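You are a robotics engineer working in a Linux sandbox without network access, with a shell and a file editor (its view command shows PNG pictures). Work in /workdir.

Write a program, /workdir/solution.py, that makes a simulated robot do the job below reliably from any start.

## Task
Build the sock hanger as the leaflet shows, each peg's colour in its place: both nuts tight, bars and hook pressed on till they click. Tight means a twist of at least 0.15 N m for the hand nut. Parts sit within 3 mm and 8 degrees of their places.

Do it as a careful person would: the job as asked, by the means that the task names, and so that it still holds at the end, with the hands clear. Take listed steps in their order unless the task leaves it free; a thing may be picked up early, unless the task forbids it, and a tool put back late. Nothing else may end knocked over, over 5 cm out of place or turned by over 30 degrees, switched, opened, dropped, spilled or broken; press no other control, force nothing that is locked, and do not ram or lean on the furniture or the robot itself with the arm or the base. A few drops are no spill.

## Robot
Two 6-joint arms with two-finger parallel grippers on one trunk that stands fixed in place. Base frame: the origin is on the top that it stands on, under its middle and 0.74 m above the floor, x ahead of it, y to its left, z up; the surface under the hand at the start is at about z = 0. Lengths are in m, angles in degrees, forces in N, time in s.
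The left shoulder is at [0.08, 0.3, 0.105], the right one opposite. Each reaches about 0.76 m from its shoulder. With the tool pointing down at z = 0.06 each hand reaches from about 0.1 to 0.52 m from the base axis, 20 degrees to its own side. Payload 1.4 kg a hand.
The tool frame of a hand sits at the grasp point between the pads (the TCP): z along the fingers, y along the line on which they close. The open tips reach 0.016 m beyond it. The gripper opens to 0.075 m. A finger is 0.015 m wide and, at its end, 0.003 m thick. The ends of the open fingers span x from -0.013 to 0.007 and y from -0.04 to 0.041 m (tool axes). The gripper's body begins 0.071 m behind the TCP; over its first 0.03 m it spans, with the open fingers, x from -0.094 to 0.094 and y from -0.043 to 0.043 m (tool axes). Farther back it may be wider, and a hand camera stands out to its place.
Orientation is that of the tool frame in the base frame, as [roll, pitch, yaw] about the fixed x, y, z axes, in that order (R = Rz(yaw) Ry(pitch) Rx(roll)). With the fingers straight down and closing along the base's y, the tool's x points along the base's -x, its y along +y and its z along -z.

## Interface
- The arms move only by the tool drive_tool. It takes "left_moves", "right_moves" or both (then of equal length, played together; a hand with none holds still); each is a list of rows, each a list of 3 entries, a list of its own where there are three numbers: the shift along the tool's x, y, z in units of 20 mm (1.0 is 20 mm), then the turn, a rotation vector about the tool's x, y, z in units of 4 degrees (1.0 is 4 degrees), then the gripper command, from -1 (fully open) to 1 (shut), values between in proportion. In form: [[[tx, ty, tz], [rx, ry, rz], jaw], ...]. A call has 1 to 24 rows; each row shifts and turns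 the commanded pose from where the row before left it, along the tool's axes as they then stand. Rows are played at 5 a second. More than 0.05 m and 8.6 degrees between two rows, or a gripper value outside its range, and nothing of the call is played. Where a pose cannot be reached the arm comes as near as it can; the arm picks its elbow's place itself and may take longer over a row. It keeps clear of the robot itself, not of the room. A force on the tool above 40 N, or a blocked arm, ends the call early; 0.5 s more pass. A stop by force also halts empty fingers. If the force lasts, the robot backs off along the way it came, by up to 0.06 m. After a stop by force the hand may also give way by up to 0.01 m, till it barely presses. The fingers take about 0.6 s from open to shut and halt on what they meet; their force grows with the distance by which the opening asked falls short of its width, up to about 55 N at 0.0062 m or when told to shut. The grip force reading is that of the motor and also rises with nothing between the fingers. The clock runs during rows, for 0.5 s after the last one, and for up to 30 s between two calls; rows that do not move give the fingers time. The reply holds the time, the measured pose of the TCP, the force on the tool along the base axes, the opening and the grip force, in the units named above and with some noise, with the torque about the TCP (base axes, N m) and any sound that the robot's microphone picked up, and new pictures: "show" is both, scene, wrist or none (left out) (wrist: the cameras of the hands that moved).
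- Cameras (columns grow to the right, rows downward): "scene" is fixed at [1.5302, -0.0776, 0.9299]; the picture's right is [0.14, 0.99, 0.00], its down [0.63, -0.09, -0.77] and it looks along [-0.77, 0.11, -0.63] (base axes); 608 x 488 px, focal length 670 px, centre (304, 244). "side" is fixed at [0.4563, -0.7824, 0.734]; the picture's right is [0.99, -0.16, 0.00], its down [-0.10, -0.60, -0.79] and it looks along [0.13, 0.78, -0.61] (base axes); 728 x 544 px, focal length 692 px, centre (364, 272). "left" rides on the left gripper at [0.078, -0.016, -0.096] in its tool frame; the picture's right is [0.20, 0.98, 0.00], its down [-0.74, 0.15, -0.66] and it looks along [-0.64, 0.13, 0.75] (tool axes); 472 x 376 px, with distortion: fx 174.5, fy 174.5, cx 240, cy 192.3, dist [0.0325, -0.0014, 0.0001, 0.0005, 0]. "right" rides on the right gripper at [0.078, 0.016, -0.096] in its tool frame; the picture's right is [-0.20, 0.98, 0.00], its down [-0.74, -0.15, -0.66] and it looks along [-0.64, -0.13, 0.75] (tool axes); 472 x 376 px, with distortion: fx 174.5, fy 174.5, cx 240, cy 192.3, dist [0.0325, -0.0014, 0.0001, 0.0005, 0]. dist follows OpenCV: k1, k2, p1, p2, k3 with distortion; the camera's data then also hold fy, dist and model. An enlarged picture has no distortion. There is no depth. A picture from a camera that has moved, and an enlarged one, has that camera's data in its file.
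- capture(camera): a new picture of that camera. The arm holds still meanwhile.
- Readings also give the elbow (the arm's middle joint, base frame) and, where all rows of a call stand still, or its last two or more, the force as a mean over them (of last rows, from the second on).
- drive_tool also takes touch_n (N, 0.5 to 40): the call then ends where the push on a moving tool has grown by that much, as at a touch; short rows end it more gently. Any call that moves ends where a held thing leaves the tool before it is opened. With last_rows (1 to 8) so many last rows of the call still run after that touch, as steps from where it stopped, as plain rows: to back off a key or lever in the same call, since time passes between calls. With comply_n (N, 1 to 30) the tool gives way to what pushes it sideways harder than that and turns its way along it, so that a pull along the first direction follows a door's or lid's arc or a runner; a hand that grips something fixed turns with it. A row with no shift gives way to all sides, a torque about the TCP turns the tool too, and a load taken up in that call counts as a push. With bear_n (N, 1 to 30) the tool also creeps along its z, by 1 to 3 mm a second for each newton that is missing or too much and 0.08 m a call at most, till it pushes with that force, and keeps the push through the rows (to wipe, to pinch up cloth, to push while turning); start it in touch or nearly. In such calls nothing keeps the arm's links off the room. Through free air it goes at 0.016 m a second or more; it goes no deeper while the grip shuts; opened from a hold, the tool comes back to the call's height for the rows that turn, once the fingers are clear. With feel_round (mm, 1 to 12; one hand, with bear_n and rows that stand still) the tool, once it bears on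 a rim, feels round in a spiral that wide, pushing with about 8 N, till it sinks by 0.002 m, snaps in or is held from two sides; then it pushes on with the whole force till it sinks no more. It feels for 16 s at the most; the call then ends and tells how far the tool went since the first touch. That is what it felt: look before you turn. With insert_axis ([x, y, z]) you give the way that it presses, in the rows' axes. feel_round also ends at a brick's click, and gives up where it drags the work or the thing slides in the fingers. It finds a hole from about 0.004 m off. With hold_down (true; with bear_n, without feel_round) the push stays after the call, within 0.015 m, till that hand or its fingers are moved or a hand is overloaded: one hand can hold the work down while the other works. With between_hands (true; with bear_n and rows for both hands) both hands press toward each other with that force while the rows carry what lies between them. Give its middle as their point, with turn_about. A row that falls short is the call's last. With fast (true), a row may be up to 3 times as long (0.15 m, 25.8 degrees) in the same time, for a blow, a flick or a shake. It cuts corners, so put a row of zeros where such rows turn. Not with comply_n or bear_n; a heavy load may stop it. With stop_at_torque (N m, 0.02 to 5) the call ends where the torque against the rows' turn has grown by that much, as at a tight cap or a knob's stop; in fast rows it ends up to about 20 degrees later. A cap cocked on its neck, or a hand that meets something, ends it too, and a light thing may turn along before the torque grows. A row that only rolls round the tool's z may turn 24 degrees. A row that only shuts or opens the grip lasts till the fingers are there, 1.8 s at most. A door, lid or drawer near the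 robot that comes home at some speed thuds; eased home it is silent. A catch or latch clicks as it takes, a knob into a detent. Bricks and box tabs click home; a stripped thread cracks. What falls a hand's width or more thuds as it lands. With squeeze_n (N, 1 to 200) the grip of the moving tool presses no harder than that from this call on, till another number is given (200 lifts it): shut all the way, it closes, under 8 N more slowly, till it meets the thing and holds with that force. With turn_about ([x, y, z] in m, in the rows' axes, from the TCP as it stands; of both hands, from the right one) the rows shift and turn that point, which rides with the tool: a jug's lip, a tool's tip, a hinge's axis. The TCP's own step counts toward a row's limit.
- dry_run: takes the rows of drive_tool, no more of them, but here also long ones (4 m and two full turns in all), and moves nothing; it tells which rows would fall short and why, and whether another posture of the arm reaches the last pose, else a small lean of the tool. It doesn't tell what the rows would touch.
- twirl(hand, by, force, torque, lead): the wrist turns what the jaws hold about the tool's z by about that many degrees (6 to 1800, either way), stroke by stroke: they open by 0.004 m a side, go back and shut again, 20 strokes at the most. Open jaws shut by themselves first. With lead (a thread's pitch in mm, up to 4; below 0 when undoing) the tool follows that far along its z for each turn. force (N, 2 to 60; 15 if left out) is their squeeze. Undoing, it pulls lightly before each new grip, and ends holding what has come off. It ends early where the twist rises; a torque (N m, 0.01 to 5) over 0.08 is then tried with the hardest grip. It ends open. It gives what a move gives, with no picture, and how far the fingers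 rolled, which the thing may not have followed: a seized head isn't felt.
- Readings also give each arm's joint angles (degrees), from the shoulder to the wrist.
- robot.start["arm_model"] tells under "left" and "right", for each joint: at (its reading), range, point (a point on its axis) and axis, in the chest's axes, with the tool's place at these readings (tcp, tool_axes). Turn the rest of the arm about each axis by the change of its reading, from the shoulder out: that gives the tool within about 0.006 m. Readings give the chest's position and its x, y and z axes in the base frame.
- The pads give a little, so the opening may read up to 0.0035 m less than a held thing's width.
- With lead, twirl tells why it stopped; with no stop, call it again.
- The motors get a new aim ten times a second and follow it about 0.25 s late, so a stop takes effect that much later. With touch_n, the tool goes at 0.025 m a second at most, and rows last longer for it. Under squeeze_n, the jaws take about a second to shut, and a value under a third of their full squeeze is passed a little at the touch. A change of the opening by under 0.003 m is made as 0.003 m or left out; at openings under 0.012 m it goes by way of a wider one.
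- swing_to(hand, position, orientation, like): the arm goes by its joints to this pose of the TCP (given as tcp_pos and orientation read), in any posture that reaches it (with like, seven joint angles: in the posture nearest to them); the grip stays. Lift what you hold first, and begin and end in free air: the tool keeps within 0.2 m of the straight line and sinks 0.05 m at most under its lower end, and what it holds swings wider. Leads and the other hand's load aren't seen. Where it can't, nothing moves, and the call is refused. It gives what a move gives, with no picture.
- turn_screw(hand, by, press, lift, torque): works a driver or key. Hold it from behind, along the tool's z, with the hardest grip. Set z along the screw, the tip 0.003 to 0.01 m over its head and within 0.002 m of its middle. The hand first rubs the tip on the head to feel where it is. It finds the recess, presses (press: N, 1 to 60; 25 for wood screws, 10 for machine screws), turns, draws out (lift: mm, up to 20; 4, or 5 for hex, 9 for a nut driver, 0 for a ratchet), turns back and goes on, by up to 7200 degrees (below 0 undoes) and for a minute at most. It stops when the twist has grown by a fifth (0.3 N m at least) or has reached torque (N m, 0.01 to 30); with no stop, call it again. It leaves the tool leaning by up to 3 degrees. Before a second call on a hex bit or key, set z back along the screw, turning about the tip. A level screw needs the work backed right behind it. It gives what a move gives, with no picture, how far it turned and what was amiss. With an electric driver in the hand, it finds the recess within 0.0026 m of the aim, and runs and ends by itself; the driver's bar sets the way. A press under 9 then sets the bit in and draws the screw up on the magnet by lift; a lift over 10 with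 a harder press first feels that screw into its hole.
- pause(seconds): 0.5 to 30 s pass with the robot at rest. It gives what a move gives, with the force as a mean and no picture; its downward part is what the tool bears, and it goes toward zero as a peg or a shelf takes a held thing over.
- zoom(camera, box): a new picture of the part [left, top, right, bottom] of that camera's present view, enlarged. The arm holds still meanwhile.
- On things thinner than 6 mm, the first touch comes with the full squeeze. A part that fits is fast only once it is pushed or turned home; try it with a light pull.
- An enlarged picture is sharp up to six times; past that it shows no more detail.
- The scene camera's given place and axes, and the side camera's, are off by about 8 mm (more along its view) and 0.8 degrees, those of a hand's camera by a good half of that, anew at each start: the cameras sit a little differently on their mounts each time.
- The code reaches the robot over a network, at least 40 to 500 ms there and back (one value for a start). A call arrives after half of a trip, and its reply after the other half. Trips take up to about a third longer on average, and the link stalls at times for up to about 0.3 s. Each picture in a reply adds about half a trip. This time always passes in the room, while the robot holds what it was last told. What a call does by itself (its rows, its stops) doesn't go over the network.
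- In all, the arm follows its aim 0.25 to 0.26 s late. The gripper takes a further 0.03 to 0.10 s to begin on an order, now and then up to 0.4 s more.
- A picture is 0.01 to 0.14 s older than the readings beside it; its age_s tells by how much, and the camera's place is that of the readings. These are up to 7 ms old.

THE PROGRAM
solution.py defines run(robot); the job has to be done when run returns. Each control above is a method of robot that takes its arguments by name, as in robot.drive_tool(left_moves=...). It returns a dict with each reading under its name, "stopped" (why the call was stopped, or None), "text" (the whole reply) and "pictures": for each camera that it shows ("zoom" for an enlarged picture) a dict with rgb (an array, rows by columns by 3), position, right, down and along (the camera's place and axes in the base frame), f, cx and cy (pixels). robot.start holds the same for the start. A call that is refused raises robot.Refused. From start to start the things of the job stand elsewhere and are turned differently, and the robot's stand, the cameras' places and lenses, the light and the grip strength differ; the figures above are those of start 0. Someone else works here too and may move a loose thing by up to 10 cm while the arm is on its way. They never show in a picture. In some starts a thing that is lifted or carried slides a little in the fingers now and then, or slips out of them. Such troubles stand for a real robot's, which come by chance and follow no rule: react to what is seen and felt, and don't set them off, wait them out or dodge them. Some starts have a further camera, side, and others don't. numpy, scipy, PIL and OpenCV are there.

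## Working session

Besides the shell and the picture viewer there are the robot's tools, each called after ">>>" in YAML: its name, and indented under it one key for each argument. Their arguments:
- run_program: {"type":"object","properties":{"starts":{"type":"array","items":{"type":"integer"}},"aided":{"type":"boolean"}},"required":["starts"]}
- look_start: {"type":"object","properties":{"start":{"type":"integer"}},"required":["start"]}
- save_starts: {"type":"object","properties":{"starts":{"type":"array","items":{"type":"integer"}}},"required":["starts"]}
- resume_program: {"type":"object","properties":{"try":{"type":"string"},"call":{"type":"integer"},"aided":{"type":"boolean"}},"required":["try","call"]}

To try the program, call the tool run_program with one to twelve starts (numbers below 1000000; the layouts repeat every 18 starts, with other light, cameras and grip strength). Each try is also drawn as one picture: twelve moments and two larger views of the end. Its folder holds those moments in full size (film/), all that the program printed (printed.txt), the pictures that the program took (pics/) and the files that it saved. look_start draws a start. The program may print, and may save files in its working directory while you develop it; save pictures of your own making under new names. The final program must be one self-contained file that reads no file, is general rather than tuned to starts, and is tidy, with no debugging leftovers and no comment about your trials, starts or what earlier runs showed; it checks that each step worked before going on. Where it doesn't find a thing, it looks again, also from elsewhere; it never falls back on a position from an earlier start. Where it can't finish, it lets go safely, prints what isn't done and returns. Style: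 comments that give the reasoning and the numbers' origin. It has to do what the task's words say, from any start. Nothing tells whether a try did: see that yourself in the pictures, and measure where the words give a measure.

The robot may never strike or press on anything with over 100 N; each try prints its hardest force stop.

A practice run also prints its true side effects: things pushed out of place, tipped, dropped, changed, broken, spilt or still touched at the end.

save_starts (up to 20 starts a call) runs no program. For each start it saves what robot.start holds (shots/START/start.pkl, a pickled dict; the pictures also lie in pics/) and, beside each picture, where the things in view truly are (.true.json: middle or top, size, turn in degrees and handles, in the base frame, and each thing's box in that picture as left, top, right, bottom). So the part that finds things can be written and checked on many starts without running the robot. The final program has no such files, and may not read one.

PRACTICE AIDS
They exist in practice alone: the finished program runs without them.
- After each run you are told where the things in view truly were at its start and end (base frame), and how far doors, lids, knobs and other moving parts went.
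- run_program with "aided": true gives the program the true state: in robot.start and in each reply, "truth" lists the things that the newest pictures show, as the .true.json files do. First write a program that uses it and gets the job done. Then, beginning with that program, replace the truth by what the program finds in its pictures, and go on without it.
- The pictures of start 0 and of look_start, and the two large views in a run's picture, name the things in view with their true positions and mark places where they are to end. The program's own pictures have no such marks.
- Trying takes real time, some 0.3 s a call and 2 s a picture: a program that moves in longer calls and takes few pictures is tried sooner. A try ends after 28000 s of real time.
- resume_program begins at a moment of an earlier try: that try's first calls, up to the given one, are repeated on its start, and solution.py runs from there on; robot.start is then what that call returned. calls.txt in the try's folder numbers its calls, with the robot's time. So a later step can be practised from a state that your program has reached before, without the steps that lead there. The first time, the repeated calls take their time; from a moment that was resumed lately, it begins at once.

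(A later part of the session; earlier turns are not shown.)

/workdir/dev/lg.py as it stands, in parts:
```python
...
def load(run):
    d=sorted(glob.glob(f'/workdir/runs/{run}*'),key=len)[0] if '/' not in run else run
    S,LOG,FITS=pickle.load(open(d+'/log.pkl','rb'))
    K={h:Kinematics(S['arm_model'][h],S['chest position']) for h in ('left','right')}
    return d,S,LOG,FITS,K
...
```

```bash
cd /workdir; cat src/75_finding.py | sed -n 261,508p; cat dev/build.sh; cat dev/hooks.py; cat dev/e32.py
```

```text
                  for order in itertools.permutations(COLOURS)}
        best, second = sorted(unlike, key=lambda order: sum(unlike[order]))[:2]
        say('colours', best, np.array(unlike[best]), np.array(unlike[second]))
        return best if max(unlike[best]) < 3.5 and sum(unlike[second]) > sum(unlike[best]) + 3 else None

    # --- the parts

    def relief(self):
        """The height of what a part could lie on, over the cells of the tray's surroundings:
        once for all known things, and once without the high ones, under which a part can roll."""
        above = apply(self.tray.T, 100 * UP)
        rays = unit(apply(self.tray.T, CELLS.reshape(-1, 3)) - above)
        top = np.maximum(above[2] + rays[:, 2] * first_hits(self.things, above, rays)[0], 0).reshape(CELLS.shape[:2])
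        return np.array([top, np.where(top > 0.04, MAT_TOP * MM, top)])

    def guesses(self, name, clues, area, rests):
        """Likely poses of a loose part in an area of the cells. Poses are drawn at random round the
        spots where the views agree on its colour, let down on what lies there, and the fittest breed."""
        shape, relief, to_tray, out = SHAPES[name], self.relief(), inv(self.tray.T), []

        def dropped(Ts, layer):
            skin = apply(to_tray, SKINS[name] @ Ts[:, :3, :3].transpose(0, 2, 1) + Ts[:, None, :3, 3])
            cell = np.clip(np.rint((skin - CELLS[0, 0])[..., :2] / CELL).astype(int), 0, np.array(CELLS.shape[:2]) - 1)
            Ts[:, 2, 3] += np.max(relief[layer, cell[..., 0], cell[..., 1]] - skin[..., 2], 1) + shape.r.max()
            return Ts

        def drawn(seed, count):
            rot = turns(2, self.random.uniform(0, 2 * math.pi, count)) @ self.random.choice(rests, count)
            at_seed = np.einsum('nij,nj->ni', rot, self.random.choice(CORES[name][0], count))
            return dropped(poses(rot, spots[seed] - at_seed + self.random.normal(0, 3 * MM, (count, 3))), layers[seed])

        heights = np.arange(6 * MM, max(shape.high[2] - shape.low[2], 0.02), 0.01)
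        some = area & np.all(np.indices(area.shape) % 2, 0)
        spots = CELLS[some] + UP * (relief[:, None, some, None] + heights[:, None, None])
        layers, spots = np.repeat((0, 1), spots[0].size // 3), apply(self.tray.T, spots.reshape(-1, 3))
        merit = merits(clues, poses(np.eye(3), spots), cube(np.zeros(3), 3 * MM)[[0, 3, 5, 6]]) + 0.01 * layers
        seeds = apart(spots, merit, 0.02, 30)
        promise = np.array([likeness(clues, drawn(seed, 250), name).max() for seed in seeds])
        for seed in np.array(seeds)[apart(spots[seeds], promise, max(0.025, 0.5 * shape.radius), 5)]:
            Ts = drawn(seed, 1500)
            for size in 0.7 ** np.arange(6):
                best = Ts[np.argsort(-likeness(clues, Ts, name))[:40]]
                steps = self.random.normal(0, size * 4 * MM, (8, 40, 3))
                rot = turns(2, 2 * steps[..., 2] / shape.radius) @ best[:, :3, :3]
                young = poses(rot, best[:, :3, 3] + (best[:, :3, :3] - rot) @ shape.middle + steps)
                Ts = np.r_[best, dropped(young.reshape(-1, 4, 4), layers[seed])]
                if size > 0.6:
                    out += list(Ts[apart(Ts[:, :3, :3].reshape(-1, 9), likeness(clues, Ts, name), 1.5, 3)[1:]])
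            out.append(Ts[np.argmax(likeness(clues, Ts, name))])
        return np.reshape(out, (-1, 4, 4))

    def proof(self, part, clues):
        """Fits a part to the views' edges, and rates it by these and by its colour."""
        fit = Fit([clue.view for clue in clues], [part], self.things + self.stand + [part], [part]).solve()
        return fit.rating() + 0.3 * min(1.0, likeness(clues, part.T[None], part.name)[0])

    def likeliest(self, name, clues, near=np.zeros(3), reach=math.inf, enough=0.85, seats=()):
        """The rating and pose of the part of this kind that the views show best among what is not yet known.
        A true pose rates about 1 and a false one about 0.5. Of poses that fit about as well, the plainest
        wins: in a seat, upright, level, askew."""
        for clue in clues:
            clue.seek(PART_PAINTS[name])
        part, found = Frame(np.eye(4), spread(0.4, 0.5), None, SHAPES[name], name), [(0.0, None)]
        seats = np.array(list(seats) + [self.tray.T @ seat for seat in SEATS.get(name, ())])
        if len(seats):
            part.T = seat = seats[np.argmax(likeness(clues, seats, name))]
            rating = self.proof(part, clues)
            found.append((rating + 0.15 * (rating > 0.65), seat))
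        around = np.linalg.norm(apply(self.tray.T, CELLS)[..., :2] - near[:2], axis=2) < reach
        turn = 3 * MM / part.shape.radius / DEG
        for area, upright in itertools.product((around & ON_MAT, around & ~ON_MAT), (True, False)):
            if area.sum() < 20 or best_of(found)[0] > enough:
                continue
            Ts, level = self.guesses(name, clues, area, RESTS[:1] if upright else RESTS[1:]), []
            for part.T in Ts[np.argsort(-likeness(clues, Ts, name))[:10]]:
                axes = block_diag(part.T[:3, :3], part.T[:3, :3])
                part.cov = axes.T @ standing(2.5, turn) @ axes
                level.append((self.proof(part, clues) + 0.06 + 0.06 * upright, part.T))
            found += level
            part.cov = spread(2.5, 1.5 * turn)
            for _, part.T in sorted(level, key=lambda entry: -entry[0])[:4 * (best_of(found)[0] < enough)]:
                found.append((self.proof(part, clues), part.T))
        say('locate', name, round(best_of(found)[0], 2), None if len(found) == 1 else pose_step(self.tray.world(), best_of(found)[1]) * MMD)
        return best_of(found)

    def hole_merit(self, bar, view):
        """How well a view bears out a bar's holes, which differ from the faces round them by 0.2 or more."""
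        merit, T, eye = 0.0, bar.world(), view.eye.world()[:3, 3]
        others = [body for body in self.scene() + view.shades if body is not bar]
        for normal, points, holed in BAR_MARKS:
            sight, pixels = apply(T, points) - eye, view.pixels(apply(T, points))
            facing = -unit(sight[4]) @ T[:3, :3] @ normal
            if facing > 0.3 and np.all((pixels > 0) & (pixels < view.size)) and np.all(first_hits(others, eye, unit(sight))[0] > np.linalg.norm(sight, axis=1)):
                seen = cv2.remap(view.features(0.9), pixels[None].astype(np.float32), None, cv2.INTER_LINEAR)[0]
                contrast = np.median(np.linalg.norm(seen[:9] - np.median(seen[9:], 0), axis=1))
                HM.append((holed, round(facing, 2), round(float(contrast), 2)))
                merit += facing * min(contrast / 0.11 - 1, 1) * (1 if holed else -1)
        return merit

    def tell_roll(self, bar, views):
        """A bar's outline is much the same on whichever face it lies; its eyes and its socket tell which is up."""
        first, middle, found = bar.T, shift(z=BEAM / 2 * MM), []
        views = views + [self.snap(camera, apply(bar.world(), bar.shape.corners)) for camera in self.fixed]
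        for quarter in range(4):
            bar.T, bar.cov = first @ middle @ pose(rot_y(quarter * 90 * DEG)) @ inv(middle), spread(1.5, (0.7, 3, 0.7))
            edges = Fit(views, [bar], self.scene() + [bar], [bar]).solve().rating()
            merit = sum(self.hole_merit(bar, view) for view in views) + 6 * edges
            found.append((merit, bar.T) if quarter else (merit + 0.5 * (lean_of(first) < DEG), first))
        say('roll', np.array([merit for merit, _ in found]))
        bar.T = best_of(found)[1]

    def locate(self, name, clues, least, **limits):
        rating, T = self.likeliest(name, clues, **limits)
        if rating < least:
            return None
        part = self.add(name, inv(self.tray.T) @ T, self.tray)
        for clue in clues:
            clue.explain([part])
        return part

    def keepsake(self, view):
        """Clues from a view, which stay true when the arms move on."""
        view.eye = Frame(view.eye.world())
        view.shades = [Frame(body.world(), shape=body.shape) for arm in self.arms for body in arm.bodies()]
        return Clues(view, self.things + self.stand)

    def fixed_clues(self, regions, free=()):
        clues = []
        for camera in self.fixed:
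            fit = self.fit([(camera, region) for region in regions], list(free), self.kit())
            self.keep(fit)
            clues += [self.keepsake(view) for view in fit.views]
        return clues

    def hand_clues(self, arms, point, size, earlier=()):
        """Takes a hand to where it overlooks a point; what it sees of known things also calibrates it."""
        places = [clue.view.eye.T[:3, 3] for clue in earlier]
        _, T, arm = best_of([(*self.lookout(arm, point, places), arm) for arm in arms])
        if T is None:
            return []
        try:
            self.rest(self.other(arm))
            self.travel(arm, T, 0.03)
        except Trouble as trouble:
            print(trouble)
            return []
        fit = self.fit([(arm.camera, None), (arm.camera, cube(point, (size, size, 0.04)))], [], self.kit())
        self.keep(fit)
        return [self.keepsake(fit.views[1])]

    def place_cameras(self):
        """Finds the tray, and brings the fixed cameras into one frame with it."""
        seen = {camera: self.find_tray(camera) for camera in self.fixed}
        seen = {camera: result for camera, result in seen.items() if result}
        if seen:
            self.fixed = list(seen)
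            self.tray = self.add('tray', seen[self.fixed[0]][0])
        for camera, (tray, eye) in seen.items():
            camera.frame.T, camera.frame.cov = self.tray.T @ inv(tray) @ eye, spread((3, 3, 8), 0.3)
        return bool(seen)

    def stand_aside(self, arm):
        arm.slide(shift(0, -0.01 * (arm.side == 'right'), 0.035) @ arm.hand.T)
        for posture in ASIDE[arm.side]:
            self.travel(arm, posture)
            if self.find_mount(arm):
                return
        raise Trouble(f'the {arm.side} camera does not show its fingers')

    def survey(self):
        """Finds everything, and calibrates the hand cameras and the left arm on the way."""
        left, right = self.arms
        for posture in (left.joints(shift(z=0.04) @ left.hand.T), self.HOME['left'], None):
            if self.place_cameras():
                break
            if posture is None:
                raise Trouble('the tray is not to be seen')
            self.travel(left, posture)
        seen = self.find_leaflet(self.fixed, 0.75)
        self.pin_to_robot()

        # Till the parts are found, the arms keep out of the whole space that they could fill.
        self.stand.append(Frame(np.eye(4), None, self.tray, UNKNOWN_SHAPE))
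        self.stand_aside(left)
        if not seen and not self.find_leaflet(self.fixed, 0.75):
            if not self.find_leaflet(self.look_across(), 0.55):
                raise Trouble('the leaflet is not to be seen')
            self.travel(left, ASIDE['left'][0])
        self.stand_aside(right)

        on_tray = lambda x: apply(self.tray.T, (x, 0, 0.04))
        clues = self.fixed_clues([apply(self.tray.T, cube((x, 0, 0.05), (0.2, 0.14, 0.05))) for x in (-0.2, 0.2)])
        missing = [name for name in KIT_LIST if name not in SEATS or not self.locate(name, clues, 0.85, reach=0)]
        for least, spots in ((0.85, (-0.3, 0.05)), (0.85, (-0.33,)), (0.82, (-0.1, -0.3)), (0.78, (0.2, -0.33))):
            for x in spots if missing else ():
                clues += self.hand_clues([left], on_tray(x), 0.13, clues)
            missing = [name for name in missing if not self.locate(name, clues, least)]
        self.stand.pop()
        if missing:
            raise Trouble('not found: ' + ', '.join(missing))
        self.spine = self.named('spine', self.tray)[0]

    def seek(self, part, seats):
        """Looks for a lost part in ever wider circles round where it last was."""
        clues, last = [], part.world()[:3, 3] * (1, 1, 0) + 0.05 * UP
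        for least, size in ((0.85, 0.14), (0.75, 0.14), (0.7, 0.25), (0.62, 0.45)):
            limits = dict(near=last, reach=1.4 * size, enough=1.1)
            self.spine.cov = spine_doubt(part)
            clues += self.fixed_clues([cube(last, (size, size, 0.05))], [self.spine])
            rating, T = self.likeliest(part.name, clues, seats=[base.world() @ T for base, T in seats], **limits)
            spot = (apply(T, part.shape.middle), part.shape.radius + 0.04) if rating > 0.65 else (last, size)
            clues += self.hand_clues(self.arms, *spot, clues)
            rating, T = self.likeliest(part.name, clues, seats=[base.world() @ T for base, T in seats], **limits)
            if rating > least:
                part.T, part.parent = inv(self.tray.T) @ T, self.tray
                if part.name == 'bar' and not any(np.allclose(T, base.world() @ seat) for base, seat in seats if base is self.spine):
                    self.tell_roll(part, [clue.view for clue in clues])
                return True
        return False

    def strays(self, things, region):
        """Those of the things that the fixed cameras don't show where they are thought to be."""
        views, out = [self.snap(camera, region) for camera in self.fixed], []
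        for thing in things:
            thing.cov = spread(1.5, 1.5)
            fit = Fit(views, [thing], self.scene(), [thing]).solve()
            fit.undo()
            out += [] if fit.shows(thing, 0.45) else [thing]
        say('strays', [thing.name for thing in out])
        return out

    def refind(self, part, seats):
        """Finds a part that has slipped or been moved, which may be in one of the seats (a base and a pose
        on it each), and then any loose neighbour that is no longer where it was."""
        self.things.remove(part)
        self.refit_tray()
        loose = [thing for thing in self.things if thing.parent is self.tray and thing is not self.spine]
        strays = self.strays(loose, cube(part.world()[:3, 3] * (1, 1, 0.4), (0.16, 0.16, 0.05)))
        self.things = [thing for thing in self.things if thing not in strays]
        self.missed = [thing for thing in [part] + strays if thing.parent is not ROOM]
        found = self.seek(part, seats)
        self.things.append(part)
        for thing in strays:
            self.seek(thing, [(thing.parent, thing.T)])
            self.things.append(thing)
        self.missed = []
        if not found:
            raise Trouble(f'the {part.name} is not to be found')
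#!/bin/bash
# build.sh [experiment.py [checkpoint.pkl]]
cd /workdir
if [ -n "$1" ]; then cat src/*.py dev/hooks.py "$1" > solution.py; else cat src/*.py > solution.py; fi
if [ -n "$2" ]; then echo "CHECKPOINT='$(base64 -w0 $2)'" >> solution.py; fi


# ================= DEV HOOKS =================
import pickle,time,traceback
np.set_printoptions(precision=2,suppress=True,linewidth=190)
LOG=[]; FITS=[]; MMD=np.array([1e3]*3+[1/DEG]*3)
KIT=pose(rot_z(-45*DEG),(0.5165,-0.0075,0))
def at(u,v,z,a=0): return KIT@pose(rot_z(a*DEG),np.array([u,v,z])*MM)
def kp(u,v,z,heading,tilt,roll=0): return KIT@pose(pointing(heading*DEG,tilt*DEG,roll*DEG),np.array([u,v,z])*MM)
class Spy:
    me=None
    def __init__(s,robot): s.r=robot; s.start=robot.start; s.Refused=robot.Refused; s.n=0; s.t=robot.start.get('time',0); s.note={}; Spy.me=s; s.cell=None
    def __getattr__(s,name):
        if name.startswith('__'): raise AttributeError(name)
        f=getattr(s.r,name)
        def g(**kw):
            r=f(**kw); s.n+=1; s.t=r.get('time',s.t)
            rec={k:v for k,v in r.items() if k!='pictures'}
            rec['pictures']={c:{k:v for k,v in p.items() if k!='rgb'} for c,p in (r.get('pictures') or {}).items()}
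            for p in (r.get('pictures') or {}).values(): p['call']=s.n
            LOG.append((s.n,name,kw,rec,dict(s.note,wall=time.time())))
            if r.get('stopped'): say('STOPPED',name,r['stopped'])
            extra=[k for k in r if k not in KNOWN and name!='zoom']
            extra=[k for k in extra if not k.startswith('stop')]
            if extra: say('EXTRA',{k:r[k] for k in extra})
            return r
        return g
    def save(s):
        pickle.dump(({k:v for k,v in s.start.items() if k!='pictures'},LOG,FITS),open('log.pkl','wb'))
KNOWN={'stopped','text','time','pictures','chest position','chest axes','truth'}|{h+'_'+k for h in('left','right') for k in('tcp_pos','orientation','wrist_force','wrist_torque','grip_width','grasp_force','joint angles','elbow','mean force')}|{h+" joints allow a turn about the tool's z of" for h in('left','right')}
LINES=[]
def say(*a):
    LINES.append(f'[{Spy.me.n} {Spy.me.t:.0f}s] '+' '.join(str(x) for x in a))
_vinit=View.__init__
def _vi(self,picture,eye):
    _vinit(self,picture,eye); self.call=picture.get('call',0); self.pic={k:v for k,v in picture.items() if k!='rgb'}
View.__init__=_vi
_solve=Fit.solve
def _fs(self,tries=1):
    t=time.process_time(); _solve(self,tries)
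    FITS.append(dict(n=Spy.me.n,views=[(v.call,v.pic,v.eye.world()) for v in self.views],bodies=[(b.name,b.world(),b in self.bodies,b in self.free) for b in self.scene],
        sup={(v.call,self.scene.index(b)):(float(h.mean()) if len(h) else 0,len(h)) for (v,b),h in self.matched.items()},free=[(f.name,f.world(),np.sqrt(np.diag(self.cov_of(f)))) for f in self.free],strayed=self.strayed(),
        arms={a.side:(a.q.copy(),a.hand.T.copy(),a.camera.frame.T.copy(),a.width) for a in Spy.me.cell.arms} if Spy.me.cell else {},cpu=time.process_time()-t,note=dict(Spy.me.note)))
    st=self.strayed().reshape(-1,6)*MMD
    say('fit',len(FITS)-1,'%.2f/%d'%self.support()+('' if self.agrees() else ' BAD'+str([round(self.support(None,v)[0],2) for v in self.views]))+(' x%d'%tries if tries>1 else ''),' '.join(f'{f.name or "cam"}:{np.linalg.norm(x[:3]):.1f},{np.linalg.norm(x[3:]):.1f}'+('(%.2f/%d)'%self.support(f) if f.shape is not None else '') for f,x in zip(self.free,st)),'cpu%.1f'%FITS[-1]['cpu'])
    return self
Fit.solve=_fs
def guarded(fn,tail=25):
    def run(robot):
        rb=Spy(robot)
        try: fn(rb)
        except Exception: say(traceback.format_exc()[-900:])
        finally:
            rb.save(); open('trace.txt','w').write('\n'.join(LINES)+'\n'); print('\n'.join(LINES[-tail:] if tail else [l for l in LINES if '] fit ' not in l][-12:]))
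    return run
ROW=[['blue','yellow','yellow','blue','blue'],['yellow','red','blue','yellow','red']]
def known_survey(rb):
    c=TOP()(rb); rb.cell=c
    c.tray=c.add('tray',KIT.copy()); c.spine=c.add('spine',at(0,0,88))
    for i in range(4): c.add('bar',at(222.7+41*i,0,20))
    for r in (0,1):
        for i in range(5): c.add(ROW[r][i],at(RACK_ROWS[r],46*(i-2),76))
    c.add('nut',at(30,100,8)); c.add('nut',at(-30,100,8)); c.add('post',at(-335.3,55,8,90)); c.add('hook',at(-335.2,-85,8))
    for t in c.things[1:]: t.T=inv(KIT)@t.T; t.parent=c.tray
    V=[View(rb.start['pictures'][k.name],k.frame) for k in c.fixed]; refs=list(c.things)
    c.leaflet=L=c.add('leaflet',at(-74,-173,0)); L.cov=spread((12,8,.01),(.01,.01,5))
    for v in V: c.keep(Fit([v],refs,c.scene(),[v.eye]).solve())
    best=None
    for a in (-8,-4,0,4,8):
        for u in (-60,-75,-90):
            L.T=at(u,-175,0,a); L.cov=spread((6,6,.01),(.01,.01,2)); f=Fit(V,[L],c.scene(),[L]); _solve(f); s=f.support()[0]
            if best is None or s>best[0]: best=(s,L.T)
    L.T=best[1]; say('leaflet',round(best[0],2),pose_step(KIT,L.T)*MMD)
    return c
def who(c,a,q,w,load=None):
    S=c.scene(); g0=c.gaps(a,q[None],w,ignore=S,load=load,reach=.03).min(); out={'own':round(g0*1e3,1)} if g0<.0299 else {}
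    for b in S:
        g=c.gaps(a,q[None],w,ignore=[x for x in S if x is not b],load=load,reach=.03).min()
        if g<g0-1e-6: out[b.name+str(S.index(b))]=round(g*1e3,1)
    return {k:float(v) for k,v in out.items()}
_route=Cell.route
def _rt(self,arm,goal,opening,*a):
    t=time.process_time()
    try:
        r=_route(self,arm,goal,opening,*a)
        for q in (arm.joints(),goal) if r is None else (): say('noroute',q/DEG,who(self,arm,q,opening,arm.load))
        return r
    finally:
        if time.process_time()-t>2: say('route cpu %.1f'%(time.process_time()-t))
Cell.route=_rt
import io,base64,zlib
def _shared():
    d={'shape:'+k:v for k,v in SHAPES.items()}; d.update({'fs%d'%k:v for k,v in FINGER_SHAPES.items()}); d.update({'ls%d'%k:v for k,v in enumerate(LINK_SHAPES)})
    d.update(foot=FOOT_SHAPE,trunk=TRUNK_SHAPE,robot=Spy.me,room=ROOM,unknown=UNKNOWN_SHAPE); d.update({'cls:'+k:v for k,v in globals().items() if isinstance(v,type) and v.__module__==Cell.__module__}); return d
def checkpoint(c,name):
    ids={id(v):k for k,v in _shared().items()}
    class P(pickle.Pickler):
        def persistent_id(s,o): return ids.get(id(o))
    f=io.BytesIO(); P(f,4).dump((Spy.me.n,c)); open(f'cp_{name}.pkl','wb').write(zlib.compress(f.getvalue())); say('checkpoint',name)
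def restore(rb):
    sh=_shared()
    class U(pickle.Unpickler):
        def persistent_load(s,k): return sh[k]
    rb.n,c=U(io.BytesIO(zlib.decompress(base64.b64decode(CHECKPOINT)))).load(); rb.cell=c
    for a in c.arms:
        if len(a.errors)==24:
            C=np.diag(np.r_[np.zeros(18),(.5*a.SLACK_SIZE)**2,np.zeros(6)]); ix=np.r_[0:18,24:30]; C[np.ix_(ix,ix)]=a.cov; a.cov=C; a.errors=np.r_[a.errors[:18],a.SLACK_SIZE,a.errors[18:]]; a.slack=np.zeros(6)
    c.__class__=TOP()
    for t in c.things[1:]:
        if t.parent is None: t.parent=ROOM
    c.tray.parent=ROOM; c.arms[1].kin.low[0]=-48*DEG
    if not hasattr(c,'leaflet_home'): c.leaflet_home=None
    c.missed=[]
    if not hasattr(c,'fast'): c.fast=set(); c.colours=COLOURS
    if not hasattr(c,'ends'): c.ends={t:[Station(t.parent,pose(rot_z(k*math.pi),t.T[:3,3]*(1,1,t.name!='bar')),.01,.003) for k in (0,1)] for t in c.things if t.parent not in (ROOM,c.tray)}
    for a in c.arms:
        a.held=getattr(a,'held',0); a.extremes=np.concatenate([a.palm.shape.solids[0].corners[4:], a.palm.shape.solids[-1].corners[::2]])
        if not hasattr(a,'first_cov'): a.first_cov=np.diag(a.ERROR_SIZES**2)
        if not hasattr(a,'lag_var'): a.lag,a.lag_var,a.seen_at,a.strayed=a.LAG.copy(),np.tile(0.3*a.BAND,(2,1))**2,a.q,0.0
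    if type(rb.r).__name__=='Mock': rb.r.adopt(c)
    return c
def TOP(): return globals().get('Job') or Handling
def names(c,n): return [t for t in c.things if t.name==n]
def truth(rb,name):
    for e in LOG[::-1]:
        if 'truth' in e[3]: return [t for t in e[3]['truth'] if name in str(t.get('name'))]

def tilt(T): return round(math.degrees(math.acos(-T[2,2]))),round(math.degrees(math.atan2(T[1,2],T[0,2]))),(apply(T,(.006,0,.016))*1e3).round()

def stages(c,first=None,last=None,skip=()):
    N='ready read parked staged loose bars post nut1 nut2 blue yellow red over back hook end'.split(); S=[(n,f) for n,(w,f) in zip(N,c.steps())]
    for n,f in S[N.index(first) if first else 0:N.index(last)+1 if last else None]:
        if n not in skip: t=time.process_time(); f(); checkpoint(c,n); say('cpu',round(time.process_time()-t))
HM=[]
def main(rb):
    c=Job(rb); rb.cell=c
    try: stages(c)
    except Exception:
        say(traceback.format_exc()[-500:]); checkpoint(c,'fail'); c.give_up()
run=guarded(main,1)
```

```bash
cd /workdir; cat dev/held.py; grep -h "STOPPED" runs/04[3-9]_*/trace.txt | sed 's/^\[[^]]*\] //' | sed 's/[0-9.]\+/N/g' | sort | uniq -c | sort -rn | head; grep -h "\] pin" runs/04[4-9]_*/trace.txt | awk '{print $4,$5}' | sort -k2 -n | awk '{printf "%.2f/%d ",$1,$2}'; echo; grep "\] pin" runs/049_start593456/trace.txt runs/049_start28/trace.txt runs/049_start29/trace.txt
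```

```text
"""Support of the held part in the hand's view, over logged runs."""
import sys,glob,re
exec(open('/workdir/dev/replay.py').read())
rows=[]
for d in sorted(sum((glob.glob(g) for g in sys.argv[1:]),[])):
    try: S,LG,FF=pickle.load(open(d+'/log.pkl','rb'))
    except Exception: continue
    jaw={'left':-1,'right':-1}; J={}; cam={}
    for n,name,kw,r,note in LG:
        for s in jaw:
            if s+'_moves' in kw: jaw[s]=kw[s+'_moves'][-1][2]
        J[n]=dict(jaw)
        if name=='zoom': cam[n]=kw['camera']
    for k,F in enumerate(FF):
        calls=[v[0] for v in F['views']]
        if len(calls)<2 or cam.get(calls[0]) not in jaw or J[calls[0]][cam[calls[0]]]<0.99: continue
        side=cam[calls[0]]; tcp=F['arms'][side][1][:3,3]
        c=[(SHAPES[b[0]].gap(apply(inv(b[1]),tcp[None]),0.1)[0],i) for i,b in enumerate(F['bodies']) if b[3] and b[0] in KIT_LIST[1:]]
        if not c: continue
        g,i=min(c)
        if g>0.03: continue
        h=F['sup'].get((calls[0],i),(0,0)); f=F['sup'].get((calls[1],i),(0,0))
        rows.append((d[5:],k,F['n'],F['bodies'][i][0],h[0],h[1],f[0],f[1]))
pickle.dump(rows,open('/tmp/held.pkl','wb'))
for name in ('bar','post','nut','hook','blue','yellow','red'):
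    R=[r for r in rows if r[3]==name]; h=np.array([r[4] for r in R]); n=np.array([r[5] for r in R]); f=np.array([r[6] for r in R]); m=np.array([r[7] for r in R])
    print(name,len(R),'count pct',np.percentile(n,[1,5,25,50,75]),'sup pct',np.percentile(h[n>5],[0.5,1,2,5,25,50]),'fail.55',int(np.sum(h<0.55-1/np.sqrt(n+1))),'fail.7',int(np.sum(h<0.7-1/np.sqrt(n+1))),'| fixed fail.55',int(np.sum(f<0.55-1/np.sqrt(m+1))))
for r in rows:
    if r[4]<0.7-1/math.sqrt(r[5]+1) and r[3]=='bar': print('%s fit%d n%d %s %.2f/%d %.2f/%d'%r)
     84 STOPPED drive_tool stopped in row N (right hand): the torque grew by the amount asked; the commanded pose is now the measured one
     79 STOPPED drive_tool stopped in row N (left hand): the torque grew by the amount asked; the commanded pose is now the measured one
     15 STOPPED drive_tool stopped in row N (right hand): the held thing left the tool; the commanded pose is now the measured one
     10 STOPPED drive_tool stopped in row N (left hand): the force on the tool changed by as much as was asked; the commanded pose now lies on the row's line, as far along as the tool got
      5 STOPPED swing_to stopped (right hand): the arm was blocked; the commanded pose is now the measured one
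      5 STOPPED drive_tool stopped in row N (left hand): the held thing left the tool; the commanded pose is now the measured one
      1 STOPPED drive_tool stopped in row N (right hand): the force on the tool changed by as much as was asked; the commanded pose now lies on the row's line, as far along as the tool got
      1 STOPPED drive_tool stopped in row N (right hand): the arm was blocked; the commanded pose is now the measured one
      1 STOPPED drive_tool stopped in row N (left hand): the arm was blocked; the commanded pose is now the measured one
1.00/4 1.00/4 0.92/24 0.92/24 0.92/24 0.82/40 0.71/49 0.95/55 0.95/55 0.59/56 0.62/58 0.70/63 0.73/63 0.64/66 0.64/66 0.69/67 0.58/71 0.89/72 0.81/74 0.82/79 0.88/85 0.84/89 0.87/89 0.78/90 0.86/91 0.71/92 0.91/92 0.62/94 0.68/94 0.90/94 0.61/95 0.64/95 0.64/95 0.65/95 0.75/97 0.58/98 0.58/98 0.89/98 0.51/99 0.91/99 0.83/100 0.59/102 0.66/102 0.87/103 0.50/104 0.64/104 
runs/049_start593456/trace.txt:[5 0s] pin 1.0 4 [-9.86 -3.98 -0.   -0.   -0.    0.08]
runs/049_start28/trace.txt:[5 0s] pin 0.825 40 [ -2.22 -19.15  -0.    -0.    -0.    -0.19]
runs/049_start29/trace.txt:[5 0s] pin 0.9166666666666666 24 [ 2.48  5.59  0.    0.   -0.   -0.11]
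```

```bash
cd /workdir; export OMP_NUM_THREADS=1 OPENBLAS_NUM_THREADS=1; python3 - <<'E'
import pickle,numpy as np
rows=pickle.load(open('/tmp/held.pkl','rb'))
print(len(rows),len(set(r[0] for r in rows)))
for name in ('bar','post','nut','hook','blue','yellow','red'):
    R=[r for r in rows if r[3]==name]; h=np.array([r[4] for r in R]); n=np.array([r[5] for r in R])
    print(name,len(R),'count pct',np.percentile(n,[1,5,25,50,75]),'trigger .75',int(np.sum(h<0.75-1/np.sqrt(n+1))),'.7',int(np.sum(h<0.7-1/np.sqrt(n+1))),'.65',int(np.sum(h<0.65-1/np.sqrt(n+1))))
E
grep -B3 -A3 "right hand): the arm was blocked" runs/04[3-9]_*/trace.txt | grep -A3 -B3 drive_tool | cut -c1-220
```

```text
2320 38
bar 709 count pct [14. 17. 22. 25. 29.] trigger .75 94 .7 77 .65 67
post 106 count pct [ 85.05  89.    95.25 103.   112.  ] trigger .75 1 .7 1 .65 0
nut 326 count pct [24.   28.25 32.25 35.   37.  ] trigger .75 42 .7 24 .65 15
hook 103 count pct [24.02 27.1  33.5  46.   62.  ] trigger .75 18 .7 9 .65 2
blue 444 count pct [44. 48. 55. 63. 69.] trigger .75 37 .7 25 .65 16
yellow 417 count pct [41. 44. 52. 61. 66.] trigger .75 37 .7 20 .65 8
red 215 count pct [46. 47. 54. 62. 69.] trigger .75 9 .7 3 .65 0
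runs/043_start17/trace.txt-[279 373s] EXTRA {'the right forearm leant on something, up to 12 N': ''}
runs/043_start17/trace.txt-[280 374s] EXTRA {'the right forearm leant on something, up to 8 N': ''}
runs/043_start17/trace.txt-[280 374s]   grip [-0.18  2.71  7.4 ]
runs/043_start17/trace.txt:[281 375s] STOPPED drive_tool stopped in row 1 (right hand): the arm was blocked; the commanded pose is now the measured one
runs/043_start17/trace.txt-[281 375s] EXTRA {'the right forearm leant on something, up to 14 N': ''}
runs/043_start17/trace.txt-[287 381s] fit 333 0.78/291 right:1.6,0.6 cam:0.0,0.0 bar:4.9,4.0(0.93/228) cpu0.1
runs/043_start17/trace.txt-[292 387s] fit 334 0.57/353 right:2.4,0.3 cam:1.1,0.0 bar:9.3,20.5(0.43/213) cpu0.1
```

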